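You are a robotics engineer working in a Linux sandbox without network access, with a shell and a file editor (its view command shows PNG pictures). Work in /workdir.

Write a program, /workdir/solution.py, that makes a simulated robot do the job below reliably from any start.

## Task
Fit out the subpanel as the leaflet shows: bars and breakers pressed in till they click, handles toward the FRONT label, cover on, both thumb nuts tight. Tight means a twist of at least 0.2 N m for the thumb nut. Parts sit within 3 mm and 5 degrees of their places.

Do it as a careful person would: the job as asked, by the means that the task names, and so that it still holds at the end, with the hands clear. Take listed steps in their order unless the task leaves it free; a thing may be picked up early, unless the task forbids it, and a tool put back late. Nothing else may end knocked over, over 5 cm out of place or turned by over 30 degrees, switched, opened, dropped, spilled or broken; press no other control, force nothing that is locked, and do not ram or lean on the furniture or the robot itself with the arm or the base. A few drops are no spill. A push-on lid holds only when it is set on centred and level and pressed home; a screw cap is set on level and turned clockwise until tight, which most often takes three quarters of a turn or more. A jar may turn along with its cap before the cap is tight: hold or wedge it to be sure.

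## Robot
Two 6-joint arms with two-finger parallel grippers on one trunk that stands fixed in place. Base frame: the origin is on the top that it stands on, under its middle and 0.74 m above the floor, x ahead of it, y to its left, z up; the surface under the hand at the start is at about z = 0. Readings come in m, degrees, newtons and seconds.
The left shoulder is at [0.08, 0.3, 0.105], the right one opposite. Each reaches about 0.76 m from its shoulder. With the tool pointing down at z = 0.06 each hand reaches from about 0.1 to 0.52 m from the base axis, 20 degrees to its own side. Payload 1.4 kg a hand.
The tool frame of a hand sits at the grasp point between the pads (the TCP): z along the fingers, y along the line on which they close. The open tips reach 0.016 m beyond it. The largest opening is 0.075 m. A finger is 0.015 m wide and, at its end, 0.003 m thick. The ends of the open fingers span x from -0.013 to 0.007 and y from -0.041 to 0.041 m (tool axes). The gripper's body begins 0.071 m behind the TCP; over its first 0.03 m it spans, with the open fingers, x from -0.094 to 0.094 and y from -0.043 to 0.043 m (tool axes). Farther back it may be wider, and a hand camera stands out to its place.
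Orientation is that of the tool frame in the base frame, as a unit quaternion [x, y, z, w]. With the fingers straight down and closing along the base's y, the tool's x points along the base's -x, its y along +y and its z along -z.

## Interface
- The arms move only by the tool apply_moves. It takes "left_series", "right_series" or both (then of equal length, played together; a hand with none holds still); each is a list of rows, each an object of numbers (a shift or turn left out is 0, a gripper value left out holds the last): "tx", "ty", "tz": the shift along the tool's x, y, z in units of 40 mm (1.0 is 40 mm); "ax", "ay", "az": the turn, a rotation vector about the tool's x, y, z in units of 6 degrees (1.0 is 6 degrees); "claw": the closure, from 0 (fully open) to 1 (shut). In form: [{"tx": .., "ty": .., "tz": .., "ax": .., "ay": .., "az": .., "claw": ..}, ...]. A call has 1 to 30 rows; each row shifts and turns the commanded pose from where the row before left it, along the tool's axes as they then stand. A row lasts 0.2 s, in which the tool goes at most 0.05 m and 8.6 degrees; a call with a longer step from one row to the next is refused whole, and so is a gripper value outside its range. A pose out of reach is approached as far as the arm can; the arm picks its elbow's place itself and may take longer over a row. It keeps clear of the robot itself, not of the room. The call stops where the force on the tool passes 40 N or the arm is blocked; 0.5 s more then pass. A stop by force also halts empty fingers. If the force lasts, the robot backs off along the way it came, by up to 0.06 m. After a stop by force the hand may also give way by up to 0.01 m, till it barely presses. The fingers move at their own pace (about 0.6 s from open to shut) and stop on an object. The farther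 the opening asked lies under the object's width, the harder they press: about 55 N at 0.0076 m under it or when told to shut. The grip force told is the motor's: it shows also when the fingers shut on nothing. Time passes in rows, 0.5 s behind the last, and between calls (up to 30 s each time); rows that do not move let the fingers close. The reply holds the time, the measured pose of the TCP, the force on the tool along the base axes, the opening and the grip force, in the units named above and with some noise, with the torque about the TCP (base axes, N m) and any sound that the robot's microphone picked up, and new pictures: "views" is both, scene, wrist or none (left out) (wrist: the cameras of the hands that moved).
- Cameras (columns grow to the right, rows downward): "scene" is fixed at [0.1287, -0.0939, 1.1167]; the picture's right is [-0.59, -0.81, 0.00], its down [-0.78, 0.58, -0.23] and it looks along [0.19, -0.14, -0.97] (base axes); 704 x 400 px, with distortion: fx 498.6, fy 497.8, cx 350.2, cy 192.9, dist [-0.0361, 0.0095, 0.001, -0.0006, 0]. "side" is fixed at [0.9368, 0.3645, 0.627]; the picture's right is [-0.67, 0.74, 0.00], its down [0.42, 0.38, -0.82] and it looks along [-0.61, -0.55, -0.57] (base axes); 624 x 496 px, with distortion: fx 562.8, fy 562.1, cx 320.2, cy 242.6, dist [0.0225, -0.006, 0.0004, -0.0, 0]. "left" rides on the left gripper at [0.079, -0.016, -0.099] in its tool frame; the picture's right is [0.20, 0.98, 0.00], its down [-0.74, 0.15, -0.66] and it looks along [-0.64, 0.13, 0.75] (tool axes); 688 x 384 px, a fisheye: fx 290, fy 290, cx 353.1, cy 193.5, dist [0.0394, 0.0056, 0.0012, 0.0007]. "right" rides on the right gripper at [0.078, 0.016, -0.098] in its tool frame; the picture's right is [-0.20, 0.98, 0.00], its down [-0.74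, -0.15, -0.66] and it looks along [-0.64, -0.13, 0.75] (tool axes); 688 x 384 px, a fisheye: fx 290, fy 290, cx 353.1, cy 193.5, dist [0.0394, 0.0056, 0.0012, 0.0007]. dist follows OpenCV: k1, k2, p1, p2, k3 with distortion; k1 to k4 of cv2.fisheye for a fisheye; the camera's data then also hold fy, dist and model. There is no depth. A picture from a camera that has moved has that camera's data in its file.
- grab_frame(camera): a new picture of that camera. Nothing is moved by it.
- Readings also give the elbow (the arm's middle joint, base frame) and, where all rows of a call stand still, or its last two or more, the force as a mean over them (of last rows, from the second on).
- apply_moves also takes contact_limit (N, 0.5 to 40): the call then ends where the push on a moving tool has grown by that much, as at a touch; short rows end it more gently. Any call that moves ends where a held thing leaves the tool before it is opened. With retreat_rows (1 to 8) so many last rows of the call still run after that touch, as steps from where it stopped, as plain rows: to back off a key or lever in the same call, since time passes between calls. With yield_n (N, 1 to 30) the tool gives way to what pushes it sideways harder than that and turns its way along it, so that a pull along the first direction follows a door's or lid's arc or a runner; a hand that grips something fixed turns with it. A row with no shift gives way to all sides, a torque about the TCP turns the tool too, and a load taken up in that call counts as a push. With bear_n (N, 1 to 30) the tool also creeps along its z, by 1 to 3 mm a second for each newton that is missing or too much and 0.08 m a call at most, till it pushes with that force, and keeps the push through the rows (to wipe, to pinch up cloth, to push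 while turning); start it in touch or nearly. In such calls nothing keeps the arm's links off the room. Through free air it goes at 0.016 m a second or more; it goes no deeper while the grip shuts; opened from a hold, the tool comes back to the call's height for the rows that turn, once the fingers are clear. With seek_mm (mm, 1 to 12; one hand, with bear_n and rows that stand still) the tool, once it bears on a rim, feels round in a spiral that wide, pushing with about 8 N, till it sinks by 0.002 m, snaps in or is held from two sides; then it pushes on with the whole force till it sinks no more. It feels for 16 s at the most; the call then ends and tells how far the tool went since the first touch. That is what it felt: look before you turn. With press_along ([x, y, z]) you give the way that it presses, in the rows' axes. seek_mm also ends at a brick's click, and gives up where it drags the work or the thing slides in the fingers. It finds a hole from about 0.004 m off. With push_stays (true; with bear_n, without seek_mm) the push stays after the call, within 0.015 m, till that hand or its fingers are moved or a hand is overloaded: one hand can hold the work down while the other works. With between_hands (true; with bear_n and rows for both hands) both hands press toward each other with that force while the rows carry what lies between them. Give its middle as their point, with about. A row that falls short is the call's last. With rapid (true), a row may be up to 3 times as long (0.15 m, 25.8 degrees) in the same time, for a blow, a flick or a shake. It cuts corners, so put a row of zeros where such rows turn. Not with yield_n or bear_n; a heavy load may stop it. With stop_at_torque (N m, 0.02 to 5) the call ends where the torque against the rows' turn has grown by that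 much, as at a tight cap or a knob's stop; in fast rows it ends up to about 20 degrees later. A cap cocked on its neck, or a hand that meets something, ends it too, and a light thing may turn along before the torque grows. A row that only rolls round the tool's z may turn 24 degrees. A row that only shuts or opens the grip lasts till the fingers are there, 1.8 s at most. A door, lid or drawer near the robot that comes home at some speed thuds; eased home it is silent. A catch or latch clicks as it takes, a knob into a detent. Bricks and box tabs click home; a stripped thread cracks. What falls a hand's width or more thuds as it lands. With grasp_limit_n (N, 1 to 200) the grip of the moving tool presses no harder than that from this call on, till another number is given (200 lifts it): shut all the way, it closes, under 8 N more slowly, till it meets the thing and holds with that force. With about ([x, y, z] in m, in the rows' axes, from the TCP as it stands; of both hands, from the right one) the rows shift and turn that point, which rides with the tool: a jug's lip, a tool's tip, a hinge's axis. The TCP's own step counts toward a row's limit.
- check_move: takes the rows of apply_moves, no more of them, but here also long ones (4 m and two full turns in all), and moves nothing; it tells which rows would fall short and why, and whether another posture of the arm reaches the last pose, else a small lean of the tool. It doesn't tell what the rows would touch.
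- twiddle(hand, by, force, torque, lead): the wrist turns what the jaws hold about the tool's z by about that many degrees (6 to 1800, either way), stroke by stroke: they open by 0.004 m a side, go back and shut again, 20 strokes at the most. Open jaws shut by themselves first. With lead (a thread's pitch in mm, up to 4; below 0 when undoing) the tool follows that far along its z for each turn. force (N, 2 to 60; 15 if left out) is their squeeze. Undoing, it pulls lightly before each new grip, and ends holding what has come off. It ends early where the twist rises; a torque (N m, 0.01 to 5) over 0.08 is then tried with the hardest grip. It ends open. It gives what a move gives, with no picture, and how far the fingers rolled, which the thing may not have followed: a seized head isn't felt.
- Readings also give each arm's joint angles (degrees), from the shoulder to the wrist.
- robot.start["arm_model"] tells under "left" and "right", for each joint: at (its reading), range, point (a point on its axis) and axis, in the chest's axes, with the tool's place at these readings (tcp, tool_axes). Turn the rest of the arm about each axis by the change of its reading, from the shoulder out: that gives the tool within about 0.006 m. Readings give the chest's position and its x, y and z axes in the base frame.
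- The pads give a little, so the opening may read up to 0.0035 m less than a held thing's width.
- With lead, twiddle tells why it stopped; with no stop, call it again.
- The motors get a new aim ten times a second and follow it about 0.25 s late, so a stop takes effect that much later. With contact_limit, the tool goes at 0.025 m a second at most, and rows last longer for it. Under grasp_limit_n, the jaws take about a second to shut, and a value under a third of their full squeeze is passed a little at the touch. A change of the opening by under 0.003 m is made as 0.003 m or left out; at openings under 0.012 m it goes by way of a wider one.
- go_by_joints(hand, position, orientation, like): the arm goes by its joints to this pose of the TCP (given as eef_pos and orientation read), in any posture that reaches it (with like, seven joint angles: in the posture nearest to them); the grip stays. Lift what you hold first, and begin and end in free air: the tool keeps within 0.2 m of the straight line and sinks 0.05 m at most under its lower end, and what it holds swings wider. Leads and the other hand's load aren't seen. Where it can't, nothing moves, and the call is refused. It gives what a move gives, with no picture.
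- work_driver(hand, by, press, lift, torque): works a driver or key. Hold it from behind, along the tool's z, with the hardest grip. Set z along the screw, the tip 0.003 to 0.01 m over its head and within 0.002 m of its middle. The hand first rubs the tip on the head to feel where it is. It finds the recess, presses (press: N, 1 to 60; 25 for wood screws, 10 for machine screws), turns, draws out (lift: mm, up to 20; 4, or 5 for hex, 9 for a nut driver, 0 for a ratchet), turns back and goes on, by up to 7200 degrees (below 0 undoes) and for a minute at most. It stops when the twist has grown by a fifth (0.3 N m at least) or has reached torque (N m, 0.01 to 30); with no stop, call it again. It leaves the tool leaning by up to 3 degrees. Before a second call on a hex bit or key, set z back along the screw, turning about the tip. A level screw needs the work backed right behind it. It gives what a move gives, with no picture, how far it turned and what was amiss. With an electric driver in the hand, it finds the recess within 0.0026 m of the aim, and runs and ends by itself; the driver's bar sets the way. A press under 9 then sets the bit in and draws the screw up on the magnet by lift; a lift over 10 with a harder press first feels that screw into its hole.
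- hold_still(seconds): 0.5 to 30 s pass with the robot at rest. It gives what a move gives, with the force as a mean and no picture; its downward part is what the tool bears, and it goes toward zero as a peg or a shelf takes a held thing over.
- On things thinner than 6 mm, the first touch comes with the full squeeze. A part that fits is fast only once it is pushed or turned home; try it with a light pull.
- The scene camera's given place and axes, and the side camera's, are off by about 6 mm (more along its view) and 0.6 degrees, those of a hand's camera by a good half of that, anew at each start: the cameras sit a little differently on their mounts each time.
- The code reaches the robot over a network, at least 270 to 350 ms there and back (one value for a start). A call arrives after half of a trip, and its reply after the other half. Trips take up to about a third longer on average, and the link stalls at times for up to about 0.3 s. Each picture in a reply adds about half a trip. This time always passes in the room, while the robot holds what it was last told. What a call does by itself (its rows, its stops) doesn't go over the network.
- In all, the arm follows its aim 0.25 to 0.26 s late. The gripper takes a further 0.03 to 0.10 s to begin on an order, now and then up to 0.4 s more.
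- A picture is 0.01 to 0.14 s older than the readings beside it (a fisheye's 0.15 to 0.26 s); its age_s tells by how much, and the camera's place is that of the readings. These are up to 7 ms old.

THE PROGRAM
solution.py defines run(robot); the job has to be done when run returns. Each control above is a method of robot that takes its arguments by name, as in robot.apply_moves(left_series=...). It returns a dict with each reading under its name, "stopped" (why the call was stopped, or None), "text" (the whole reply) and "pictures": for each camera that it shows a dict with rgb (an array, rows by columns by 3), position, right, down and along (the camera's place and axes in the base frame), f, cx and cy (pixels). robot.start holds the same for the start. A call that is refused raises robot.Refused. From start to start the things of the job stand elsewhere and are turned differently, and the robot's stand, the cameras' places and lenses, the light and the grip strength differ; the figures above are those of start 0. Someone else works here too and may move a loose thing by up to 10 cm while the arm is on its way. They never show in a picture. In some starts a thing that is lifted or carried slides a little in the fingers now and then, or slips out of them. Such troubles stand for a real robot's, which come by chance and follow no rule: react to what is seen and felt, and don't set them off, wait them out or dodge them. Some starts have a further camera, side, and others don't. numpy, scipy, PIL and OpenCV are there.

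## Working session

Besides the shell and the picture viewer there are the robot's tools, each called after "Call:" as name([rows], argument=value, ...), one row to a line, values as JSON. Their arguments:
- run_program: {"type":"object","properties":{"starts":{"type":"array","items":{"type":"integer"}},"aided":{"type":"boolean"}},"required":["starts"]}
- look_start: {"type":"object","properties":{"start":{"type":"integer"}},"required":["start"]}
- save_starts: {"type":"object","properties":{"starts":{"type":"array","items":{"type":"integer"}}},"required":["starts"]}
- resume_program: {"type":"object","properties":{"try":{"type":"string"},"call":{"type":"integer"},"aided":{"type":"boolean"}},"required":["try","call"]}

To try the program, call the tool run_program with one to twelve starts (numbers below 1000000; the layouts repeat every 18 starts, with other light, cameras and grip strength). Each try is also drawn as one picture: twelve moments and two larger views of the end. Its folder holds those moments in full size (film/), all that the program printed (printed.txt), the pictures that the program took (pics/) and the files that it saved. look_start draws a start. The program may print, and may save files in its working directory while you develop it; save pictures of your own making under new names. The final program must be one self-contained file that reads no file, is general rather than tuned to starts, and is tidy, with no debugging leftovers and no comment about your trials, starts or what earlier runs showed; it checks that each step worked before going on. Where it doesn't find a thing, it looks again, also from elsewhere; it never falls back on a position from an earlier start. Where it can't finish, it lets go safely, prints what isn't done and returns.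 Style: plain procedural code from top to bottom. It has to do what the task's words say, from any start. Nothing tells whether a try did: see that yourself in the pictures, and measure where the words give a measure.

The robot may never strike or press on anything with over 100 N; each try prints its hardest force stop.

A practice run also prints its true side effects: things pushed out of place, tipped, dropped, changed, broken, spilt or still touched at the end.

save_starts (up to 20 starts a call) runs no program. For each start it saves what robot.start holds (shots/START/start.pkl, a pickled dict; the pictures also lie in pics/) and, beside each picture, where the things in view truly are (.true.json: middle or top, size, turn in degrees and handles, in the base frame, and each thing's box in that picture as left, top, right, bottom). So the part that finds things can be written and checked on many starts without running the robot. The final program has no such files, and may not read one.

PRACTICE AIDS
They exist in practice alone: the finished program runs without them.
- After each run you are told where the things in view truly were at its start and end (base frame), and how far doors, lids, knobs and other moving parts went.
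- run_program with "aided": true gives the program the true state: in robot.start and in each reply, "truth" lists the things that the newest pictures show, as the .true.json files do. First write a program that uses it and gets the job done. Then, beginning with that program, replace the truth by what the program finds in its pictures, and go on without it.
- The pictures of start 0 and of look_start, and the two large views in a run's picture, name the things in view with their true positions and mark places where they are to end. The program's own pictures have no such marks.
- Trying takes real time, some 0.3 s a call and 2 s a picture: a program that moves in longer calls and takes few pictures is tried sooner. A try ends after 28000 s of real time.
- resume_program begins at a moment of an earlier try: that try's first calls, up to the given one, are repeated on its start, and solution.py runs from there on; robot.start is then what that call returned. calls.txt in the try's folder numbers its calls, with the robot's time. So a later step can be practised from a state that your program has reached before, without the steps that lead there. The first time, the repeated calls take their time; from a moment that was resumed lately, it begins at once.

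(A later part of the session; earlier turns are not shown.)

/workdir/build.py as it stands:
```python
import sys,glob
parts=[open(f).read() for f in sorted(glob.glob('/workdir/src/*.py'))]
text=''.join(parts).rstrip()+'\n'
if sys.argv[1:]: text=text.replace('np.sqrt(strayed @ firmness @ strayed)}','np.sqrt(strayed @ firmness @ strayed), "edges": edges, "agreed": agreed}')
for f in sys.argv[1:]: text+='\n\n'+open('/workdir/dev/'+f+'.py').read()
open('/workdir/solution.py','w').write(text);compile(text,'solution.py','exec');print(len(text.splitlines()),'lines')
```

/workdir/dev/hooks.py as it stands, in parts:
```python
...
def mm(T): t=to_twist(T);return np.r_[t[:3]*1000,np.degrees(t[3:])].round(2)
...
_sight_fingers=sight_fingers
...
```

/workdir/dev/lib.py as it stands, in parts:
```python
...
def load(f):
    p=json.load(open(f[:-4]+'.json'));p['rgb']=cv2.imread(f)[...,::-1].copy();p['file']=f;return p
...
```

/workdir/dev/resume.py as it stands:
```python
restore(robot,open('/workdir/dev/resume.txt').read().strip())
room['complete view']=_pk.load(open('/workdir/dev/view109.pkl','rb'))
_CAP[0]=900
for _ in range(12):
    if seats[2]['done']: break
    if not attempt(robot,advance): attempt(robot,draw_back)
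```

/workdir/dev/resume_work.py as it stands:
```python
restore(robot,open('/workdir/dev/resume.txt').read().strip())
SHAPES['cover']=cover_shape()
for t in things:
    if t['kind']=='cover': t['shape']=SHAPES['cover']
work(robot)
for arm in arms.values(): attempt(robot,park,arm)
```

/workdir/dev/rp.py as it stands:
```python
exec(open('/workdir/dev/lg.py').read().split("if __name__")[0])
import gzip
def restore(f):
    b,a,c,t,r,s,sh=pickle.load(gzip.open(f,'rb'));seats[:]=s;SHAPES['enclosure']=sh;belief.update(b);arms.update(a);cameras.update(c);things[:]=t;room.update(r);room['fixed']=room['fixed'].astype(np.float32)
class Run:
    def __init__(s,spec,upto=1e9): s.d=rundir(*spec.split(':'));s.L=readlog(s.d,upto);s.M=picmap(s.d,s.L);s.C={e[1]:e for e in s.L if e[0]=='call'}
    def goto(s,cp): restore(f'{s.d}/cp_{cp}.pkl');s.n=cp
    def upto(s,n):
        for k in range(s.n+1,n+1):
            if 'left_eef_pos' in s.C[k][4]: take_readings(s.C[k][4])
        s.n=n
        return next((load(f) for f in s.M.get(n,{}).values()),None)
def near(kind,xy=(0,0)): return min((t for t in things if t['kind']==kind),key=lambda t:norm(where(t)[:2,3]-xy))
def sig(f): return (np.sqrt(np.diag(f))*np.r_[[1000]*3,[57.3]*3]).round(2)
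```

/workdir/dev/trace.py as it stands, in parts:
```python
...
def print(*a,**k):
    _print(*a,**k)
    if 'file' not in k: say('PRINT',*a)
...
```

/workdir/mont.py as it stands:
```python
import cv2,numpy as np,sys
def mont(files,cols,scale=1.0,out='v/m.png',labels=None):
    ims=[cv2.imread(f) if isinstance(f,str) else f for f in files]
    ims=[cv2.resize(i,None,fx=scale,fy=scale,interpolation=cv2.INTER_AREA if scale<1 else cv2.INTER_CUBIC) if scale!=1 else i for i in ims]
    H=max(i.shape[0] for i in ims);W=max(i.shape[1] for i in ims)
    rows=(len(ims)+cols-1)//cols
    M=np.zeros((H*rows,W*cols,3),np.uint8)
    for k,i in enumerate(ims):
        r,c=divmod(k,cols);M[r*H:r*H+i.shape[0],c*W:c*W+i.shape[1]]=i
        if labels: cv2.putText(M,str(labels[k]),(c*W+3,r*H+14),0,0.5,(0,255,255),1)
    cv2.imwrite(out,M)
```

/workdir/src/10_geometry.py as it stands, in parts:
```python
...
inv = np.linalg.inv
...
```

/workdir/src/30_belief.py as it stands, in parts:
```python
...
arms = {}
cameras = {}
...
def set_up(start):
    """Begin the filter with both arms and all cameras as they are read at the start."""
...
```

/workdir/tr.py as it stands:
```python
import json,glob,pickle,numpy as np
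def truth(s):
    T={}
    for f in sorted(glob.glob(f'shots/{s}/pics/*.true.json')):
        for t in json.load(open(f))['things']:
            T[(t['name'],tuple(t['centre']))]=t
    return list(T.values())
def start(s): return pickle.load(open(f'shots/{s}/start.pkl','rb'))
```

```bash
cd /workdir; cat src/80_handling.py
```

```text
# ---------------------------------------------------------------- picking up and setting down

FULL_GRIP = 200


def refute(thing):
    """Give up a thing that is not as it seemed, and be slower to believe in its like at that place."""
    room["refuted"].append((thing["kind"], where(thing)[:2, 3]))
    lose(thing)


def confirm(robot, arm, wanted):
    """Look, and make sure that these things are where they are thought to be."""
    for _ in range(2):
        picture, fits = look(robot, arm, wanted)
        strays = [thing for thing, fit in zip(wanted, fits) if not (fit and fit["good"])]
        if not strays:
            return picture
    if strays[0] is enclosure():
        room["surveyed"] = False
    elif not is_held(strays[0]) and not strays[0]["seated"]:
        if strays[0]["kind"] not in PAINT:
            recognise(picture, cameras[arm["hand"]], strays[0])
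        refute(strays[0])
    raise Setback(f"the {strays[0]['kind']} part is not seen where it should be")


def settle_on(robot, arm, goal):
    """Go down the last stretch to a pose. If the arm comes to rest off it, go down again and allow for that."""
    aim = goal
    for tries in range(3):
        glide(robot, arm, aim, 0.006, load=UNLOADED)
        miss = (where(arm) - goal)[:3, 3]
        if norm(miss) > 0.012:
            break
        if norm(miss / (0.0035, 0.0035, 0.0035 if miss[Z] < 0 else 0.002)) < 1 + tries / 2:
            return
        aim = shift(*-0.8 * miss) @ aim
        if norm(miss[:2]) > 0.0025 or miss[Z] < 0:
            hover(robot, arm, aim, 0.012)
    raise Setback("the fingers did not get round the part")


def close_on(robot, arm, part, grasp):
    """Shut the fingers on a part, which centres it between them, and check by their opening that they have it."""
    send(robot, arm, [], claw=1.0, still=2, grasp_limit_n=FULL_GRIP)
    if not -0.005 < arm["width"] - grasp["width"] < 0.004:
        refute(part)
        raise Setback(f"the fingers did not close on the {part['kind']} part as they should")
    twist = to_twist(inv(where(arm) @ PINCH) @ where(part) @ grasp["pose"] @ PINCH)
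    pose = PINCH @ from_twist(twist * (1, 0, 1, not is_thin(grasp), 1, 0)) @ inv(grasp["pose"] @ PINCH)
    part["taken from"] = where(part)
    part.pop("fell at", None)
    roll = 0.7 if part["kind"] in BARS else 1.5 + abs(np.degrees(twist[3])) / 3
    reset_frame(part, arm, pose, about_tcp(pose, 1.5, 0.4, 1.5, roll, 2, 0.4))
    arm.update(holds=part, grasp=grasp, latched=False)


def open_up(robot, arm, gap, parent=None):
    """Let go; the part then rests on the table, or in its parent."""
    part, arm["holds"] = arm["holds"], None
    reset_frame(part, parent, inv(where(parent)) @ where(part), spread(1.5, 1.5, 1.5, 1.5, 1.5, 1.5))
    send(robot, arm, [], claw=claw_for(arm["width"] + gap), still=2, grasp_limit_n=FULL_GRIP)


def lookalikes(part):
    """A bar's or a nut's pose, and then the others in which it would look much the same from afar."""
    pose, middle = where(part), shift(*part["shape"]["middle"])
    poses = pose @ middle @ spin(X, np.arange(0, 360, 180 if part["kind"] == "nut" else 90)) @ inv(middle)
    poses = poses @ spin(Z, 180 * (poses[:, Z, Y] < -0.7))
    if part["kind"] == "nut":
        stances = np.r_[STANCES["nut"][:2], spin(Z, np.arange(0, 360, 20)) @ STANCES["nut"][2]]
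        poses = np.r_[poses, shift(*(pose @ middle)[:2, 3]) @ stances]
    lowest = transform(poses, part["shape"]["points"])[..., Z].min(1)
    return shift(z=lowest[0] - lowest) @ poses


def truer_pose(picture, camera, part):
    """A pose of a bar or a nut that the picture bears out clearly better than the one believed; or None."""
    poses, evidence = lookalikes(part), []
    for pose in poses:
        prior = on_table(pose, 2.5, 0.01 if is_round(part["kind"], pose) else 4) + spread(1.5, 1.5, 1.5, 0.7, 0.7, 0.7)
        fit = fit_pose(picture, scenery(camera, [part]), part, inv(where(camera)) @ pose, prior)
        evidence.append(fit["count"] * (fit["support"] - 0.45) if fit else 0)
    evidence[0] = max(8, evidence[0] + 8, 1.22 * evidence[0])
    return poses[np.argmax(evidence)] if np.argmax(evidence) else None


def recognise(picture, camera, part):
    """Make sure, from close by, of a breaker's colour and the way its handle points, and of which side is up.

    A bar on end shows too little for that. At every third try the fingers are left to tell.
    """
    kind, pose = part["kind"], None
    on_end = kind in BARS and abs(where(part)[Z, X]) > 0.9
    if kind in PAINT:
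        kind, turn = identify(compare(picture, camera, [part]), kind, relative(part, camera)[0])
        pose = where(part) @ spin(Z, turn) if (kind, turn) != (part["kind"], 0) else None
    elif kind != "cover" and not on_end and len(part["failures"]) % 3:
        pose = truer_pose(picture, camera, part)
    if pose is not None:
        part.update(kind=kind, shape=SHAPES[kind])
        reset_frame(part, None, pose, on_table(pose, 3, 0.01 if is_round(kind, pose) else 5) + part["fallen"] * TUMBLED)
        raise Setback(f"the {kind} part is not of the colour, or not the way round, that it seemed")


def pick(robot, plan):
    """Fetch a part as planned, looking at it from above, from near by and in the fingers."""
    arm, part, grasp = plan["arm"], plan["part"], plan["grasp"]
    part["failures"].append((arm["hand"], grasp["number"]))
    turn_frame(part, plan["side"])
    take_turn(robot, arm)
    goal = where(part) @ plan["approach"]
    clear = -headroom(widen(height_map(), 0.012), goal[None], hand_points(arm["hand"], grasp["opening"]))[0] + 0.012
    travel(robot, arm, goal, max(clear, 0.045), claw=claw_for(grasp["opening"]), grasp_limit_n=FULL_GRIP)
    recognise(confirm(robot, arm, [part]), cameras[arm["hand"]], part)
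    aside = where(part)[:3, Z] * (0.01, 0.01, 0) * (not part["fallen"])  # clear of the shoulders of a part that lies
    aside -= goal[:3, Y] * (aside @ goal[:3, Y])
    for rise in (0.04, 0.018, 0.018, 0.018)[int(clear < 0.06):]:
        hover(robot, arm, shift(*aside) @ where(part) @ plan["approach"], rise)
        confirm(robot, arm, [part])
        if rise < 0.02 and norm((where(arm) - where(part) @ plan["approach"])[:2, 3] - aside[:2]) < 0.005:
            break
    settle_on(robot, arm, where(part) @ plan["approach"])
    close_on(robot, arm, part, grasp)
    lift(robot, arm, 0.03)
    look(robot, arm, [part])
    part.update(failures=[], fallen=False)


def hover(robot, arm, goal, rise):
    """Move the tool straight to so much above a pose."""
    joints = raised(arm, goal, rise)
    if joints is None:
        raise Setback("a pose is out of reach")
    move(robot, arm, joints, 0.012)


def rest_on_table(part):
    """Take it that a part which was let go has settled into the stance nearest to its pose."""
    pose = where(part)
    stance = max(STANCES[part["kind"]], key=lambda s: s[Z, :3] @ pose[Z, :3])
    pose = levelled(pose, stance)
    reset_frame(part, None, pose, on_table(pose, 2, 0.01 if is_round(part["kind"], pose) else 3))


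def set_down(robot, arm, pose):
    """Set the held part on the table in this pose and check that it stays so."""
    part = arm["holds"]
    room["shunned"].append(pose[:2, 3])
    travel(robot, arm, pose @ inv(part["pose"]), 0.025)
    look(robot, arm, [part])
    glide(robot, arm, shift(z=0.006) @ pose @ inv(part["pose"]), 0.008)
    glide(robot, arm, pose @ inv(part["pose"]), 0.004, load=2.5 * DOWNWARD)
    move(robot, arm, arm["joints"], load=UNLOADED)
    open_up(robot, arm, 0.018)
    rest_on_table(part)
    lift(robot, arm, 0.04)
    room["shunned"].pop()
    confirm(robot, arm, [part])


# ---------------------------------------------------------------- fitting the parts in

def tool_for(arm, pose):
    """The tool's pose, or poses, that give the held part this pose in the enclosure."""
    return where(enclosure()) @ pose @ inv(arm["holds"]["pose"])


def offset_from(part, pose):
    """The twist from a pose in the enclosure to a part, in the enclosure's axes."""
    at = shift(*pose[:3, 3])
    return to_twist(inv(where(enclosure()) @ at) @ where(part) @ inv(pose) @ at)


def line_up(robot, arm, pose, rises, tolerance, slant=(0, 0)):
    """Bring the held part down over a pose in the enclosure, looking at both at each of these heights."""
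    part = arm["holds"]
    stations = [shift(*np.multiply(slant, rise - rises[-1]), rise) for rise in rises]
    travel(robot, arm, tool_for(arm, shift(z=-rises[0]) @ stations[0] @ pose), rises[0])
    confirm(robot, arm, [part, enclosure()])
    for higher, station in zip(stations, stations[1:]):
        back = station + (higher - station) * min(1, 0.012 / (higher - station)[Z, 3])
        for tries in range(4):
            if tries:
                glide(robot, arm, tool_for(arm, back @ pose), 0.008)
            goal = tool_for(arm, station @ pose)
            glide(robot, arm, goal, 0.005, contact_limit=22)
            if (where(arm) - goal)[Z, 3] > 0.007 or apart(where(arm), goal)[0] > 0.015:
                room["surveyed"] &= not missing_kinds()
                raise Setback(f"something is in the way of the {part['kind']} part")
            confirm(robot, arm, [part, enclosure()])
            miss = offset_from(part, station @ pose)
            if norm(miss[:2]) + part["shape"]["radius"] * abs(miss[5]) / 2 < tolerance * (1 + tries / 3):
                break


def bear_on(robot, arm, poses, force, point=(0, 0, 0), step=0.005):
    """Take the held part through poses in the enclosure while a point of it pushes with a force along its axes."""
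    poses = np.reshape(poses, (-1, 4, 4))
    tools, base = tool_for(arm, poses), where(enclosure())
    force = np.tile(base[:3, :3] @ force, (len(poses), 1))
    levers = transform(base @ poses, [point])[:, 0] - tools[:, :3, 3]
    return move(robot, arm, joints_for(arm, tools), step, load=np.c_[force, np.cross(levers, force)], still=1)


def press_home(robot, arm, tool, forces):
    """Push down at a pose of the tool, harder and harder, till a click is heard."""
    for force in forces:
        if arm["latched"] or move(robot, arm, joints_for(arm, tool), 0.006, load=force * DOWNWARD, still=1)["stopped"]:
            break
    move(robot, arm, joints_for(arm, tool), 0.008, load=3 * DOWNWARD)


def fit_breaker(robot, arm, goal):
    """Set a breaker on its blade, then press on its shoulders: fingers that still held it could lever it off again."""
    part, pose = arm["holds"], goal["pose"]
    line_up(robot, arm, goal["aside"] @ pose, (0.075, 0.06, 0.02), 0.0014)
    glide(robot, arm, tool_for(arm, goal["aside"] @ pose), 0.004, load=UNLOADED)
    for force in (4, 9, 14):
        bear_on(robot, arm, pose, (0, 0, -force))
        if offset_from(part, pose)[Z] < 0.0025:
            break
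    else:
        raise Setback(f"the {part['kind']} breaker does not go onto its blade")
    bear_on(robot, arm, pose, (0, 0, -1))
    flip = 180 * (part["pose"][Y, Y] < 0)
    open_up(robot, arm, 0.008, enclosure())
    tool = where(enclosure()) @ pose @ shift(z=0.04 + FINGERTIP) @ spin(Z, flip) @ DOWN
    glide(robot, arm, tool, 0.004, load=UNLOADED)
    press_home(robot, arm, tool, (14, 22, 29, 36, 42, 48))


def fit_bar(robot, arm, goal):
    """The pockets leave no play, so one corner goes in first, is slid against their walls, and the rest follows."""
    pitch, roll, corner = BAR_PITCH, BAR_ROLL, transform(goal["turn"], BAR_CORNER * goal["corner"])
    line_up(robot, arm, tipped(goal, pitch, roll, (0.0035, 0.003, 0)), (0.04, 0.02, 0.009), 0.0015)
    glide(robot, arm, tool_for(arm, tipped(goal, pitch, roll, (0.0035, 0.003, 0.0015))), 0.004, load=UNLOADED)
    stages = [([tipped(goal, pitch, roll, (0, 0.003, 0.002))], (4, 0, 1), corner),
              ([tipped(goal, pitch, roll, (0, 0.001, 0.001))], (2, 3.5, 3), corner),
              ([tipped(goal, pitch * k / 3, roll, (0, 0.001, 0.001)) for k in (2, 1)], (4, 2, 1.5), corner),
              ([tipped(goal, 0, roll, (0, 0.001, 0.001), yaw) for yaw in (0, 1, -0.5, 1, 0)], (4, 2, 3), corner / 2),
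              ([tipped(goal, 0, 0.6 * roll, (0, 0, 0.001), yaw) for yaw in (0, -1, 0.7, -0.5)], (1, 4.5, 2), (0, 0, 0)),
              ([tipped(goal, 0, roll * k / 5) for k in (3, 2, 1, 0)], (1, 2.5, 6), (0, 0, 0))]
    for poses, force, point in stages:
        bear_on(robot, arm, poses, force * (goal["corner"] - (0, 0, 1)), point)
    press_home(robot, arm, tool_for(arm, goal["pose"]), (10, 16, 24))
    if not arm["latched"]:
        raise Setback(f"the {arm['holds']['kind']} bar did not click in")
    open_up(robot, arm, 0.009, enclosure())


def slant_past_shoulder(arm, pose):
    """How far the held part's way down to a pose must slant, for each unit of height, to miss the arm's shoulder."""
    points = transform(where(enclosure()) @ pose, part_points(arm["holds"]["shape"])) - shoulder(arm["hand"])
    nearest = min(points[:, :2], key=norm)
    return nearest / norm(nearest) @ where(enclosure())[:2, :2] * np.clip((0.085 - norm(nearest)) / 0.04, 0, 0.8)


def fit_cover(robot, arm, goal):
    """Lower the cover over the studs and the breakers' noses, rocking it a little so that it doesn't jam."""
    part, pose = arm["holds"], goal["aside"] @ goal["pose"]
    line_up(robot, arm, pose, (0.05, 0.036, 0.02), 0.001, slant_past_shoulder(arm, pose))
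    glide(robot, arm, tool_for(arm, shift(z=0.008) @ pose), 0.004, load=UNLOADED)
    rocking = [shift(z=0.004) @ pose @ spin(X, a) @ spin(Y, b / 2) @ spin(Z, (a + b) / 3) for a, b in circle(2, 6)]
    bear_on(robot, arm, [*rocking, *rocking, goal["pose"]], (0, 0, -3))
    if offset_from(part, goal["pose"])[Z] > 0.006:
        raise Setback("the cover does not go over its studs")
    move(robot, arm, arm["joints"], load=UNLOADED)
    open_up(robot, arm, 0.013, enclosure())
    reset_frame(part, enclosure(), goal["pose"], spread(1, 1, 1, 0.5, 0.3, 0.3))


def joined(shape, part, pose):
    """A shape with a part built into it."""
    return assemble(shape["solids"] + [solid(1000 * transform(pose, s["points"]), s["colour"]) for s in part["solids"]])


def fit_in(robot, arm, goal):
    """Put the held part into its seat, let go, and look whether it sits there."""
    part, seat, pose = arm["holds"], goal["seat"], goal["pose"]
    {"cover": fit_cover, "brass": fit_bar, "silver": fit_bar}.get(seat["kind"], fit_breaker)(robot, arm, goal)
    lift(robot, arm, 0.04)
    look(robot, arm, [part, enclosure()])
    miss = offset_from(part, pose)
    astray = max(norm(miss[:3]) / 0.003, part["shape"]["radius"] * norm(miss[3:]) / 0.004) > 1
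    if astray if seat["kind"] == "cover" else not arm["latched"]:
        raise Setback(f"the {part['kind']} part does not sit in its place")
    SHAPES["enclosure"] = joined(SHAPES["enclosure"], part["shape"], pose)
    seat.update(part=part, done=True)
    part["seated"] = True
    if seat["kind"] != "cover":
        enclosure()["shape"] = SHAPES["enclosure"]
        things[:] = [thing for thing in things if thing is not part]


# ---------------------------------------------------------------- the thumb nuts

NUT_GRASP = GRASPS["nut"][0]
NUT_PERCH = 0.0065  # how high over its seat a nut rests before its thread has taken


def around_stud(arm, seat, start, end):
    """Joint readings that roll the fingers round a nut, clockwise from above, between two angles of the last joint."""
    axis = where(enclosure()) @ shift(*seat["pose"][:2, 3], seat["part"]["pose"][Z, 3])
    joints = joints_for(arm, axis @ spin(Z, np.arange(360.0, -360, -4)) @ NUT_GRASP["pose"])
    within = room_in_joints(joints) > 1
    if not within.any():
        raise Setback("a nut is out of reach")
    first = np.where(within, np.abs(joints[:, 5] - start), np.inf)[:90].argmin()
    return joints[first:first + max(np.argmax((joints[first:, 5] > end) | ~within[first:]), 1)]


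def has_taken(robot, arm, perched):
    """Give the held nut a first turn on its stud, and try with a light pull whether its thread has taken."""
    bear_on(robot, arm, perched @ spin(Z, -np.arange(0.0, 121, 5)), (0, 0, -5), step=0.03)
    bear_on(robot, arm, shift(z=0.004) @ perched @ spin(Z, -120), (0, 0, 3))
    return offset_from(arm["holds"], perched)[Z] < 0.003


def start_nut(robot, arm, goal):
    """Set the held nut on its stud. Where it comes down on the stud's tip, tap around till it sinks lower."""
    nut, seat, pose = arm["holds"], goal["seat"], goal["pose"]
    line_up(robot, arm, pose, (0.045, 0.028, 0.016), 0.001)
    tip = np.inf
    for aside in [(0, 0), *circle(0.0013, 5), *circle(0.0024, 7)]:
        perched = shift(*aside, NUT_PERCH) @ pose
        if tip < np.inf:
            lift(robot, arm, 0.006)
            glide(robot, arm, tool_for(arm, shift(z=0.014) @ perched), 0.02)
        glide(robot, arm, tool_for(arm, shift(z=-0.001) @ perched), 0.004, load=UNLOADED)
        bear_on(robot, arm, perched, (0, 0, -4))
        height = offset_from(nut, pose)[Z]
        if height < tip - 0.002:
            if has_taken(robot, arm, perched):
                break
            tip = height
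    else:
        raise Setback("the nut did not take on its stud")
    height = offset_from(nut, pose)[Z]
    move(robot, arm, arm["joints"], load=UNLOADED)
    open_up(robot, arm, 0.012, enclosure())
    reset_frame(nut, enclosure(), seat["pose"] @ shift(z=height), spread(0.3, 0.3, 1, 0.3, 0.3, 0.01))
    nut["seated"], seat["part"] = True, nut


def return_to_nut(robot, seat):
    """Bring the open fingers of the better placed arm round a nut that is on its stud. Returns that arm."""
    nut = seat["part"]
    arm = min(arms.values(), key=lambda a: abs(norm(where(nut)[:2, 3] - shoulder(a["hand"])[:2]) - 0.27))
    take_turn(robot, arm)
    for rise in (0.04, 0.018):
        goal = tool_at(arm, around_stud(arm, seat, 0, 0)[0])
        travel(robot, arm, goal, rise, claw=claw_for(0.04), grasp_limit_n=FULL_GRIP)
        confirm(robot, arm, [enclosure()])
        fit = look(robot, arm, [nut])[1][0]
        if not fit or fit["support"] < 0.25:
            seat["part"], nut["seated"] = None, False
            lose(nut)
            raise Setback("a nut is no longer on its stud")
    settle_on(robot, arm, tool_at(arm, around_stud(arm, seat, 0, 0)[0]))
    return arm


def twist_tight(robot, arm, stroke):
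    """Go through a stroke in small steps, and tell whether the twist has grown to well over what counts as tight."""
    twists = [0.0]
    for joints in stroke:
        reply = move(robot, arm, joints, 0.01, load=2 * DOWNWARD, still=2)
        twists.append(reply[arm["hand"] + "_wrist_torque"][Z])
        if min(twists[-2:]) > 0.42 or min(twists[-5:]) > 0.3:
            return True
    return False


def tighten(robot, arm, seat):
    """Run a nut down its stud with a light grip, stroke by stroke; once it resists, twist it on with a hard one."""
    nut, resists = seat["part"], False
    for _ in range(30):
        move(robot, arm, around_stud(arm, seat, -100, arm["joints"][5])[::-1], 0.03)
        loosen(nut, spread(0.1, 0.1, 0.8, 0.1, 0.1, 0.01))
        confirm(robot, arm, [nut])
        stroke = around_stud(arm, seat, -100, 90)
        send(robot, arm, [], claw=1.0, still=1, grasp_limit_n=FULL_GRIP if resists else 12)
        if resists:
            seat["done"] = twist_tight(robot, arm, stroke[1:13]) and offset_from(nut, seat["pose"])[Z] < 0.002
            resists = False
        else:
            resists = bool(move(robot, arm, stroke, 0.03, load=2 * DOWNWARD, stop_at_torque=0.12)["stopped"])
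        if resists or seat["done"]:
            move(robot, arm, arm["joints"], load=UNLOADED)
        send(robot, arm, [], claw=claw_for(0.037), still=2, grasp_limit_n=FULL_GRIP)
        if seat["done"]:
            lift(robot, arm, 0.03)
            return
    raise Setback("a nut does not get tight")
```

```bash
cd /workdir; python build.py hooks; cat > /tmp/t9.py <<'E'
exec(open('/workdir/dev/rp.py').read())
os.chdir('/tmp')
for spec in ['046:118','037:82','038:100','046:114','046:115','044:106','043:204']:
    R=Run(spec,70)
    start=dict(R.L[0][1]);start['pictures']={c:load(f) for c,f in R.M[0].items()}
    set_up(start);R.n=0
    m0={h:cameras[h]['pose'].copy() for h in arms}
    out=[f"{_sight_fingers(start['pictures']['right'],arms['right'])['support']:.2f}"]
    for e in R.L:
        if e[0]=='fit' and e[3]=='hand' and e[2]=='right':
            p=R.upto(e[1]);f=_sight_fingers(p,arms['right']);out.append(f"{f['support']:.2f}" if f else '-')
    print(spec,' '.join(out),mm(inv(m0['right'])@cameras['right']['pose']))
E
OMP_NUM_THREADS=1 python /tmp/t9.py
```

```text
2727 linesTraceback (most recent call last):
  File "/tmp/t9.py", line 8, in <module>
    out=[f"{_sight_fingers(start['pictures']['right'],arms['right'])['support']:.2f}"]
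            ^^^^^^^^^^^^^^
NameError: name '_sight_fingers' is not defined
```

```bash
cd /workdir; head -20 dev/lib.py; sed -i 's/_sight_fingers/sight_fingers/g' /tmp/t9.py; OMP_NUM_THREADS=1 python /tmp/t9.py
```

```text
import sys,glob,json,pickle,time,os
sys.path.insert(0,'/workdir')
for _f in sorted(glob.glob('/workdir/src/*.py')): exec(compile(open(_f).read().replace('np.sqrt(strayed @ firmness @ strayed)}','np.sqrt(strayed @ firmness @ strayed), "edges": edges, "agreed": agreed}'),_f,'exec'))
np.set_printoptions(precision=3,suppress=True,linewidth=170)
from mont import mont
from tr import truth,start
def load(f):
    p=json.load(open(f[:-4]+'.json'));p['rgb']=cv2.imread(f)[...,::-1].copy();p['file']=f;return p
def mm(T): t=to_twist(T);return np.r_[t[:3]*1000,np.degrees(t[3:])].round(2)
def kind_of(t):
    n=t['name']
    return n.split()[0] if 'breaker' in n or 'bar' in n else 'enclosure' if 'enclosure' in n else 'cover' if 'cover' in n else 'nut' if 'nut' in n else None
def tpose(t,flip=0):
    R=spin(Z,t['yaw'])
    if t['tilt']>45: R=R@(spin(X,90 if flip else -90) if 'bar' in t['name'] else spin(Y,90 if flip else -90))
    return shift(*t['centre'])@R@shift(z=-t['size'][2]/2)
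def draw(pic,fits,z=2,box=None,gam=.6):
    im=cv2.resize((255*(pic['rgb'][...,::-1]/255.)**gam).astype(np.uint8),None,fx=z,fy=z,interpolation=cv2.INTER_CUBIC)
    for f in fits:
        if not f: continue
046:118 0.43 0.71 0.41 0.51 0.58 0.96 0.56 0.90 0.84 0.48 0.76 0.76 0.86 0.89 0.90 [-0.31 -3.2   5.63 -0.03  0.5  -0.17]
037:82 0.33 0.45 0.47 0.53 0.54 0.63 0.91 0.56 0.91 0.96 0.88 0.63 0.88 0.98 0.76 0.69 [-1.47 -0.45 -0.21 -0.03  0.07  0.1 ]
038:100 0.42 0.78 0.42 0.60 0.88 0.75 0.88 0.86 0.91 0.82 0.82 0.53 1.00 0.99 [-0.12  0.23  3.25 -0.27  0.33  0.05]
046:114 0.59 0.64 0.50 0.47 0.77 0.60 0.40 0.70 0.48 0.75 [ 0.25  2.24 -0.01 -0.   -0.05  0.09]
046:115 0.70 0.43 0.53 0.40 0.83 0.37 0.93 0.25 0.96 0.99 [ 0.58 -2.03 -1.72 -0.42 -0.4  -0.08]
044:106 0.57 0.52 0.54 0.59 0.93 0.79 0.70 0.69 0.75 0.75 0.97 0.96 [-0.92 -3.56  8.63  0.27 -0.33 -0.01]
043:204 0.58 0.66 0.57 0.51 0.78 0.68 0.39 0.50 0.77 0.63 0.72 0.48 0.40 [ 2.26  0.02  6.9  -0.07 -0.24  0.17]
```

```bash
cd /workdir; cp -r src src_bak_047; cp dev/resume_work.py dev/resume.py; python build.py hooks trace
```

```text
2793 lines
```

Call:
run_program(starts=[118,119,120,121,122,124,125,126])

```text
start 118: the program ran to its end; ended at 2016 s after 733 calls; force stops 0; side effects: none; picture: runs/047_start118/film.png
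truly, at the start (base frame, m): subpanel enclosure middle [0.295, -0.29, 0.033], turned -90.0 degrees; panel cover middle [0.487, -0.317, 0.01], turned -89.0 degrees; brass ground bar middle [0.471, -0.088, 0.008], turned -99.0 degrees; silver neutral bar middle [0.442, -0.559, 0.008], turned -97.0 degrees; green double breaker middle [0.365, -0.542, 0.033], turned -67.0 degrees; red twenty amp breaker middle [0.202, -0.071, 0.033], turned -91.0 degrees; red twenty amp breaker middle [0.251, -0.506, 0.033], turned -82.0 degrees; blue fifteen amp breaker middle [0.265, -0.025, 0.033], turned -90.0 degrees; yellow twenty five amp breaker middle [0.369, -0.081, 0.012], turned 91.0 degrees; blue fifteen amp breaker middle [0.153, -0.561, 0.033], turned -69.0 degrees; blue fifteen amp breaker middle [0.187, 0.095, 0.012], turned -55.0 degrees; red twenty amp breaker middle [0.388, -0.019, 0.033], turned -84.0 degrees; yellow twenty five amp breaker middle [0.198, -0.617, 0.033], turned -89.0 degrees; red twenty amp breaker middle [0.375, 0.066, 0.033], turned -84.0 degrees; blue fifteen amp breaker middle [0.332, -0.625, 0.033], turned -71.0 degrees; thumb nut middle [0.556, -0.092, 0.008], turned -113.0 degrees
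truly, at the end (base frame, m): subpanel enclosure middle [0.295, -0.29, 0.033], turned -90.0 degrees; panel cover middle [0.295, -0.291, 0.062], turned -90.0 degrees; brass ground bar middle [0.233, -0.26, 0.038], turned -90.0 degrees; silver neutral bar middle [0.357, -0.32, 0.038], turned -90.0 degrees; green double breaker middle [0.295, -0.163, 0.043], turned -91.0 degrees; red twenty amp breaker middle [0.295, -0.201, 0.043], turned -90.0 degrees; red twenty amp breaker middle [0.295, -0.226, 0.043], turned -89.0 degrees; blue fifteen amp breaker middle [0.295, -0.252, 0.043], turned -90.0 degrees; yellow twenty five amp breaker middle [0.295, -0.277, 0.043], turned -91.0 degrees; blue fifteen amp breaker middle [0.295, -0.328, 0.043], turned -90.0 degrees; blue fifteen amp breaker middle [0.295, -0.43, 0.043], turned -90.0 degrees; red twenty amp breaker middle [0.295, -0.353, 0.043], turned -90.0 degrees; yellow twenty five amp breaker middle [0.295, -0.379, 0.043], turned -90.0 degrees; red twenty amp breaker middle [0.295, -0.404, 0.043], turned -90.0 degrees; blue fifteen amp breaker middle [0.295, -0.303, 0.043], turned -89.0 degrees; thumb nut middle [0.359, -0.44, 0.063], turned -34.0 degrees
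Setback: a part has slipped out of the fingers
Setback: the blue part is not seen where it should be
The subpanel is fitted out.

start 119: the program ran to its end; ended at 2001 s after 770 calls; force stops 0; side effects: none; picture: runs/047_start119/film.png
truly, at the start (base frame, m): subpanel enclosure middle [0.236, -0.282, 0.033], turned -89.0 degrees; panel cover middle [0.445, -0.29, 0.01], turned -90.0 degrees; brass ground bar middle [0.416, -0.047, 0.008], turned -97.0 degrees; silver neutral bar middle [0.393, -0.523, 0.008], turned -71.0 degrees; green double breaker middle [0.311, -0.546, 0.033], turned -90.0 degrees; red twenty amp breaker middle [0.216, -0.078, 0.033], turned -88.0 degrees; red twenty amp breaker middle [0.106, -0.508, 0.033], turned -81.0 degrees; blue fifteen amp breaker middle [0.109, -0.021, 0.033], turned -73.0 degrees; yellow twenty five amp breaker middle [0.339, -0.081, 0.033], turned -86.0 degrees; blue fifteen amp breaker middle [0.214, -0.541, 0.012], turned -88.0 degrees; blue fifteen amp breaker middle [0.229, 0.08, 0.012], turned 55.0 degrees; red twenty amp breaker middle [0.316, -0.023, 0.033], turned -109.0 degrees; yellow twenty five amp breaker middle [0.183, -0.617, 0.033], turned -90.0 degrees; red twenty amp breaker middle [0.39, 0.042, 0.033], turned -86.0 degrees; blue fifteen amp breaker middle [0.393, -0.632, 0.033], turned -81.0 degrees; thumb nut middle [0.469, -0.002, 0.008], turned -118.0 degrees
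truly, at the end (base frame, m): subpanel enclosure middle [0.236, -0.282, 0.033], turned -89.0 degrees; panel cover middle [0.237, -0.282, 0.062], turned -89.0 degrees; brass ground bar middle [0.173, -0.253, 0.038], turned -89.0 degrees; silver neutral bar middle [0.298, -0.311, 0.038], turned -89.0 degrees; green double breaker middle [0.233, -0.155, 0.043], turned -89.0 degrees; red twenty amp breaker middle [0.234, -0.193, 0.043], turned -90.0 degrees; red twenty amp breaker middle [0.238, -0.396, 0.043], turned -89.0 degrees; blue fifteen amp breaker middle [0.235, -0.244, 0.043], turned -89.0 degrees; yellow twenty five amp breaker middle [0.235, -0.269, 0.043], turned -90.0 degrees; blue fifteen amp breaker middle [0.236, -0.295, 0.043], turned -90.0 degrees; blue fifteen amp breaker middle [0.236, -0.32, 0.043], turned -89.0 degrees; red twenty amp breaker middle [0.234, -0.219, 0.043], turned -89.0 degrees; yellow twenty five amp breaker middle [0.237, -0.371, 0.043], turned -89.0 degrees; red twenty amp breaker middle [0.237, -0.346, 0.043], turned -89.0 degrees; blue fifteen amp breaker middle [0.238, -0.422, 0.043], turned -89.0 degrees; thumb nut middle [0.169, -0.133, 0.063], turned -147.0 degrees
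The subpanel is fitted out.

start 120: the program ran to its end; ended at 1882 s after 746 calls; force stops 0; side effects: none; picture: runs/047_start120/film.png
truly, at the start (base frame, m): subpanel enclosure middle [0.258, -0.34, 0.033], turned -83.0 degrees; panel cover middle [0.488, -0.349, 0.01], turned -87.0 degrees; brass ground bar middle [0.413, -0.004, 0.008], turned -110.0 degrees; silver neutral bar middle [0.472, -0.637, 0.005], turned 104.0 degrees; green double breaker middle [0.378, -0.605, 0.033], turned -89.0 degrees; red twenty amp breaker middle [0.189, -0.126, 0.033], turned -96.0 degrees; red twenty amp breaker middle [0.264, -0.558, 0.033], turned -91.0 degrees; blue fifteen amp breaker middle [0.289, -0.086, 0.033], turned -98.0 degrees; yellow twenty five amp breaker middle [0.383, -0.134, 0.033], turned -90.0 degrees; blue fifteen amp breaker middle [0.27, -0.618, 0.033], turned -85.0 degrees; blue fifteen amp breaker middle [0.176, -0.02, 0.033], turned -116.0 degrees; red twenty amp breaker middle [0.401, -0.081, 0.033], turned -103.0 degrees; yellow twenty five amp breaker middle [0.138, -0.598, 0.033], turned -97.0 degrees; red twenty amp breaker middle [0.307, -0.004, 0.033], turned -117.0 degrees; blue fifteen amp breaker middle [0.392, -0.679, 0.033], turned -77.0 degrees; thumb nut middle [0.456, -0.135, 0.008], turned -110.0 degrees
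truly, at the end (base frame, m): subpanel enclosure middle [0.258, -0.34, 0.033], turned -83.0 degrees; panel cover middle [0.258, -0.34, 0.062], turned -83.0 degrees; brass ground bar middle [0.193, -0.318, 0.038], turned 97.0 degrees; silver neutral bar middle [0.324, -0.362, 0.038], turned 97.0 degrees; green double breaker middle [0.243, -0.214, 0.043], turned -83.0 degrees; red twenty amp breaker middle [0.248, -0.252, 0.043], turned -84.0 degrees; red twenty amp breaker middle [0.272, -0.453, 0.043], turned -84.0 degrees; blue fifteen amp breaker middle [0.263, -0.378, 0.043], turned -84.0 degrees; yellow twenty five amp breaker middle [0.257, -0.327, 0.043], turned -84.0 degrees; blue fifteen amp breaker middle [0.275, -0.479, 0.043], turned -84.0 degrees; blue fifteen amp breaker middle [0.26, -0.353, 0.043], turned -83.0 degrees; red twenty amp breaker middle [0.251, -0.277, 0.043], turned -84.0 degrees; yellow twenty five amp breaker middle [0.269, -0.428, 0.043], turned -83.0 degrees; red twenty amp breaker middle [0.266, -0.403, 0.043], turned -85.0 degrees; blue fifteen amp breaker middle [0.254, -0.302, 0.043], turned -83.0 degrees; thumb nut middle [0.34, -0.481, 0.063], turned -70.0 degrees
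The subpanel is fitted out.

start 121: the program ran to its end; ended at 2313 s after 849 calls; force stops 0; side effects: none; picture: runs/047_start121/film.png
truly, at the start (base frame, m): subpanel enclosure middle [0.253, -0.051, 0.033], turned -87.0 degrees; panel cover middle [0.45, -0.037, 0.01], turned -89.0 degrees; brass ground bar middle [0.457, 0.27, 0.008], turned -108.0 degrees; silver neutral bar middle [0.465, -0.312, 0.008], turned -95.0 degrees; green double breaker middle [0.395, -0.278, 0.033], turned -93.0 degrees; red twenty amp breaker middle [0.249, 0.175, 0.033], turned -107.0 degrees; red twenty amp breaker middle [0.267, -0.255, 0.033], turned -94.0 degrees; blue fifteen amp breaker middle [0.158, 0.183, 0.033], turned -124.0 degrees; yellow twenty five amp breaker middle [0.367, 0.176, 0.033], turned -89.0 degrees; blue fifteen amp breaker middle [0.235, -0.308, 0.033], turned -109.0 degrees; blue fifteen amp breaker middle [0.275, 0.27, 0.033], turned -102.0 degrees; red twenty amp breaker middle [0.379, 0.236, 0.033], turned -86.0 degrees; yellow twenty five amp breaker middle [0.284, -0.376, 0.033], turned -95.0 degrees; red twenty amp breaker middle [0.292, 0.336, 0.033], turned -60.0 degrees; blue fifteen amp breaker middle [0.387, -0.37, 0.033], turned -60.0 degrees; thumb nut middle [0.45, 0.189, 0.008], turned -107.0 degrees
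truly, at the end (base frame, m): subpanel enclosure middle [0.253, -0.051, 0.033], turned -88.0 degrees; panel cover middle [0.254, -0.051, 0.062], turned -87.0 degrees; brass ground bar middle [0.19, -0.023, 0.038], turned 92.0 degrees; silver neutral bar middle [0.317, -0.078, 0.038], turned 93.0 degrees; green double breaker middle [0.248, 0.076, 0.043], turned -88.0 degrees; red twenty amp breaker middle [0.25, 0.038, 0.043], turned -86.0 degrees; red twenty amp breaker middle [0.258, -0.165, 0.043], turned -87.0 degrees; blue fifteen amp breaker middle [0.254, -0.063, 0.043], turned -88.0 degrees; yellow twenty five amp breaker middle [0.253, -0.038, 0.043], turned -88.0 degrees; blue fifteen amp breaker middle [0.259, -0.19, 0.043], turned -88.0 degrees; blue fifteen amp breaker middle [0.252, -0.013, 0.043], turned -88.0 degrees; red twenty amp breaker middle [0.256, -0.114, 0.043], turned -88.0 degrees; yellow twenty five amp breaker middle [0.257, -0.14, 0.043], turned -86.0 degrees; red twenty amp breaker middle [0.251, 0.013, 0.043], turned -87.0 degrees; blue fifteen amp breaker middle [0.255, -0.089, 0.043], turned -87.0 degrees; thumb nut middle [0.183, 0.096, 0.063], turned -99.0 degrees
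Setback: a part has slipped out of the fingers
The subpanel is fitted out.

start 122: the program ran to its end; ended at 2168 s after 835 calls; force stops 0; side effects: none; picture: runs/047_start122/film.png
truly, at the start (base frame, m): subpanel enclosure middle [0.294, -0.029, 0.033], turned -90.0 degrees; panel cover middle [0.487, -0.045, 0.01], turned -90.0 degrees; brass ground bar middle [0.469, 0.225, 0.008], turned -88.0 degrees; silver neutral bar middle [0.492, -0.31, 0.008], turned -75.0 degrees; green double breaker middle [0.381, -0.261, 0.033], turned -92.0 degrees; red twenty amp breaker middle [0.144, 0.049, 0.033], turned -101.0 degrees; red twenty amp breaker middle [0.245, -0.243, 0.033], turned -71.0 degrees; blue fifteen amp breaker middle [0.151, 0.137, 0.033], turned -86.0 degrees; yellow twenty five amp breaker middle [0.336, 0.173, 0.033], turned -92.0 degrees; blue fifteen amp breaker middle [0.261, -0.297, 0.033], turned -87.0 degrees; blue fifteen amp breaker middle [0.242, 0.242, 0.033], turned -58.0 degrees; red twenty amp breaker middle [0.406, 0.23, 0.033], turned -85.0 degrees; yellow twenty five amp breaker middle [0.178, -0.372, 0.012], turned 153.0 degrees; red twenty amp breaker middle [0.294, 0.331, 0.033], turned -70.0 degrees; blue fifteen amp breaker middle [0.387, -0.369, 0.012], turned -70.0 degrees; thumb nut middle [0.396, 0.285, 0.008], turned -93.0 degrees
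truly, at the end (base frame, m): subpanel enclosure middle [0.293, -0.03, 0.033], turned -90.0 degrees; panel cover middle [0.293, -0.03, 0.062], turned -91.0 degrees; brass ground bar middle [0.231, 0.001, 0.038], turned -91.0 degrees; silver neutral bar middle [0.355, -0.06, 0.038], turned 90.0 degrees; green double breaker middle [0.294, 0.097, 0.043], turned -91.0 degrees; red twenty amp breaker middle [0.293, -0.093, 0.043], turned -90.0 degrees; red twenty amp breaker middle [0.293, -0.144, 0.043], turned -92.0 degrees; blue fifteen amp breaker middle [0.293, -0.042, 0.043], turned -90.0 degrees; yellow twenty five amp breaker middle [0.293, -0.119, 0.043], turned -91.0 degrees; blue fifteen amp breaker middle [0.292, -0.169, 0.043], turned -90.0 degrees; blue fifteen amp breaker middle [0.294, 0.008, 0.043], turned -90.0 degrees; red twenty amp breaker middle [0.294, 0.059, 0.043], turned -90.0 degrees; yellow twenty five amp breaker middle [0.293, -0.017, 0.043], turned -90.0 degrees; red twenty amp breaker middle [0.294, 0.034, 0.043], turned -90.0 degrees; blue fifteen amp breaker middle [0.293, -0.068, 0.043], turned -90.0 degrees; thumb nut middle [0.23, 0.121, 0.063], turned -149.0 degrees
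Setback: a part has slipped out of the fingers
Setback: the blue breaker does not go onto its blade
The subpanel is fitted out.

start 124: the program ran to its end; ended at 1845 s after 695 calls; force stops 0; side effects: none; picture: runs/047_start124/film.png
truly, at the start (base frame, m): subpanel enclosure middle [0.3, -0.282, 0.033], turned -89.0 degrees; panel cover middle [0.494, -0.314, 0.01], turned -91.0 degrees; brass ground bar middle [0.465, -0.08, 0.008], turned -100.0 degrees; silver neutral bar middle [0.459, -0.563, 0.008], turned -108.0 degrees; green double breaker middle [0.358, -0.558, 0.033], turned -88.0 degrees; red twenty amp breaker middle [0.154, -0.08, 0.033], turned -98.0 degrees; red twenty amp breaker middle [0.172, -0.52, 0.033], turned -107.0 degrees; blue fifteen amp breaker middle [0.26, -0.043, 0.033], turned -83.0 degrees; yellow twenty five amp breaker middle [0.374, -0.073, 0.033], turned -86.0 degrees; blue fifteen amp breaker middle [0.328, -0.492, 0.033], turned -78.0 degrees; blue fifteen amp breaker middle [0.172, 0.035, 0.012], turned 156.0 degrees; red twenty amp breaker middle [0.385, -0.027, 0.033], turned -85.0 degrees; yellow twenty five amp breaker middle [0.247, -0.633, 0.033], turned -87.0 degrees; red twenty amp breaker middle [0.381, 0.073, 0.033], turned -104.0 degrees; blue fifteen amp breaker middle [0.397, -0.643, 0.033], turned -86.0 degrees; thumb nut middle [0.486, 0.031, 0.008], turned -99.0 degrees
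truly, at the end (base frame, m): subpanel enclosure middle [0.3, -0.282, 0.033], turned -89.0 degrees; panel cover middle [0.3, -0.282, 0.062], turned -89.0 degrees; brass ground bar middle [0.237, -0.253, 0.038], turned 91.0 degrees; silver neutral bar middle [0.362, -0.311, 0.038], turned 92.0 degrees; green double breaker middle [0.297, -0.155, 0.043], turned -89.0 degrees; red twenty amp breaker middle [0.298, -0.193, 0.043], turned -90.0 degrees; red twenty amp breaker middle [0.302, -0.396, 0.043], turned -89.0 degrees; blue fifteen amp breaker middle [0.299, -0.244, 0.043], turned -89.0 degrees; yellow twenty five amp breaker middle [0.3, -0.269, 0.043], turned -89.0 degrees; blue fifteen amp breaker middle [0.301, -0.32, 0.043], turned -89.0 degrees; blue fifteen amp breaker middle [0.303, -0.422, 0.043], turned -88.0 degrees; red twenty amp breaker middle [0.299, -0.219, 0.043], turned -90.0 degrees; yellow twenty five amp breaker middle [0.302, -0.371, 0.043], turned -89.0 degrees; red twenty amp breaker middle [0.301, -0.346, 0.043], turned -89.0 degrees; blue fifteen amp breaker middle [0.3, -0.295, 0.043], turned -89.0 degrees; thumb nut middle [0.233, -0.133, 0.063], turned -112.0 degrees
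The subpanel is fitted out.

start 125: the program ran to its end; ended at 1925 s after 697 calls; force stops 0; side effects: none; picture: runs/047_start125/film.png
truly, at the start (base frame, m): subpanel enclosure middle [0.247, -0.183, 0.033], turned -89.0 degrees; panel cover middle [0.444, -0.179, 0.01], turned -89.0 degrees; brass ground bar middle [0.405, 0.059, 0.008], turned -103.0 degrees; silver neutral bar middle [0.433, -0.443, 0.008], turned -90.0 degrees; green double breaker middle [0.341, -0.421, 0.025], turned -38.0 degrees; red twenty amp breaker middle [0.211, 0.018, 0.033], turned -86.0 degrees; red twenty amp breaker middle [0.155, -0.397, 0.033], turned -74.0 degrees; blue fifteen amp breaker middle [0.223, 0.066, 0.033], turned -84.0 degrees; yellow twenty five amp breaker middle [0.33, 0.02, 0.033], turned -90.0 degrees; blue fifteen amp breaker middle [0.189, -0.462, 0.033], turned -89.0 degrees; blue fifteen amp breaker middle [0.176, 0.172, 0.033], turned -120.0 degrees; red twenty amp breaker middle [0.326, 0.079, 0.033], turned -104.0 degrees; yellow twenty five amp breaker middle [0.197, -0.51, 0.033], turned -95.0 degrees; red twenty amp breaker middle [0.311, 0.153, 0.033], turned -117.0 degrees; blue fifteen amp breaker middle [0.389, -0.544, 0.033], turned -99.0 degrees; thumb nut middle [0.478, 0.044, 0.008], turned -146.0 degrees
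truly, at the end (base frame, m): subpanel enclosure middle [0.247, -0.183, 0.033], turned -90.0 degrees; panel cover middle [0.247, -0.184, 0.062], turned -90.0 degrees; brass ground bar middle [0.185, -0.153, 0.038], turned -90.0 degrees; silver neutral bar middle [0.309, -0.212, 0.038], turned -89.0 degrees; green double breaker middle [0.246, -0.056, 0.043], turned -89.0 degrees; red twenty amp breaker middle [0.246, -0.119, 0.043], turned -90.0 degrees; red twenty amp breaker middle [0.248, -0.297, 0.043], turned -90.0 degrees; blue fifteen amp breaker middle [0.247, -0.145, 0.043], turned -90.0 degrees; yellow twenty five amp breaker middle [0.247, -0.17, 0.043], turned -90.0 degrees; blue fifteen amp breaker middle [0.247, -0.221, 0.043], turned -90.0 degrees; blue fifteen amp breaker middle [0.247, -0.196, 0.043], turned -90.0 degrees; red twenty amp breaker middle [0.246, -0.094, 0.043], turned -90.0 degrees; yellow twenty five amp breaker middle [0.248, -0.272, 0.043], turned -90.0 degrees; red twenty amp breaker middle [0.247, -0.246, 0.043], turned -90.0 degrees; blue fifteen amp breaker middle [0.248, -0.323, 0.043], turned -90.0 degrees; thumb nut middle [0.182, -0.033, 0.063], turned -6.0 degrees
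The subpanel is fitted out.

start 126: the program ran to its end; ended at 2265 s after 853 calls; force stops 0; side effects: none; picture: runs/047_start126/film.png
truly, at the start (base frame, m): subpanel enclosure middle [0.296, -0.202, 0.033], turned -91.0 degrees; panel cover middle [0.497, -0.205, 0.01], turned -91.0 degrees; brass ground bar middle [0.475, 0.025, 0.008], turned -100.0 degrees; silver neutral bar middle [0.452, -0.455, 0.008], turned -91.0 degrees; green double breaker middle [0.382, -0.442, 0.033], turned -79.0 degrees; red twenty amp breaker middle [0.292, 0.017, 0.012], turned -106.0 degrees; red twenty amp breaker middle [0.265, -0.4, 0.033], turned -90.0 degrees; blue fifteen amp breaker middle [0.162, 0.014, 0.033], turned -103.0 degrees; yellow twenty five amp breaker middle [0.398, 0.004, 0.033], turned -93.0 degrees; blue fifteen amp breaker middle [0.277, -0.454, 0.012], turned -112.0 degrees; blue fifteen amp breaker middle [0.283, 0.158, 0.012], turned 73.0 degrees; red twenty amp breaker middle [0.38, 0.052, 0.033], turned -90.0 degrees; yellow twenty five amp breaker middle [0.188, -0.499, 0.033], turned -102.0 degrees; red twenty amp breaker middle [0.435, 0.167, 0.012], turned 139.0 degrees; blue fifteen amp breaker middle [0.399, -0.538, 0.033], turned -76.0 degrees; thumb nut middle [0.543, 0.07, 0.008], turned -67.0 degrees
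truly, at the end (base frame, m): subpanel enclosure middle [0.296, -0.202, 0.033], turned -91.0 degrees; panel cover middle [0.297, -0.202, 0.062], turned -92.0 degrees; brass ground bar middle [0.235, -0.171, 0.038], turned -92.0 degrees; silver neutral bar middle [0.358, -0.234, 0.038], turned -92.0 degrees; green double breaker middle [0.3, -0.075, 0.043], turned -91.0 degrees; red twenty amp breaker middle [0.298, -0.139, 0.043], turned -93.0 degrees; red twenty amp breaker middle [0.295, -0.266, 0.043], turned -91.0 degrees; blue fifteen amp breaker middle [0.295, -0.241, 0.043], turned -92.0 degrees; yellow twenty five amp breaker middle [0.297, -0.19, 0.043], turned -91.0 degrees; blue fifteen amp breaker middle [0.297, -0.164, 0.043], turned -92.0 degrees; blue fifteen amp breaker middle [0.296, -0.215, 0.043], turned -90.0 degrees; red twenty amp breaker middle [0.293, -0.317, 0.043], turned -91.0 degrees; yellow twenty five amp breaker middle [0.294, -0.291, 0.043], turned -91.0 degrees; red twenty amp breaker middle [0.299, -0.114, 0.043], turned -92.0 degrees; blue fifteen amp breaker middle [0.293, -0.342, 0.043], turned -92.0 degrees; thumb nut middle [0.236, -0.051, 0.063], turned 58.0 degrees
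The subpanel is fitted out.
```

```bash
cd /workdir; ls runs | tail -10; ls runs/047_start118/film | tail -5; for s in 118 119 120 121 122 124 125 126; do echo $s $(tail -1 runs/047_start$s/trace.txt); done; diff -rq src src_bak_047
```

```text
046_start117
046_start118
047_start118
047_start119
047_start120
047_start121
047_start122
047_start124
047_start125
047_start126
07_927s.png
08_1061s.png
09_1378s.png
10_1698s.png
11_2016s.png
118 [733] END real 2412 cpu 184 t 2016
119 [770] END real 2524 cpu 166 t 2000
120 [746] END real 2362 cpu 152 t 1882
121 [849] END real 2632 cpu 239 t 2313
122 [835] END real 2512 cpu 207 t 2168
124 [695] END real 2355 cpu 152 t 1844
125 [697] END real 2312 cpu 170 t 1925
126 [853] END real 2641 cpu 222 t 2265
```

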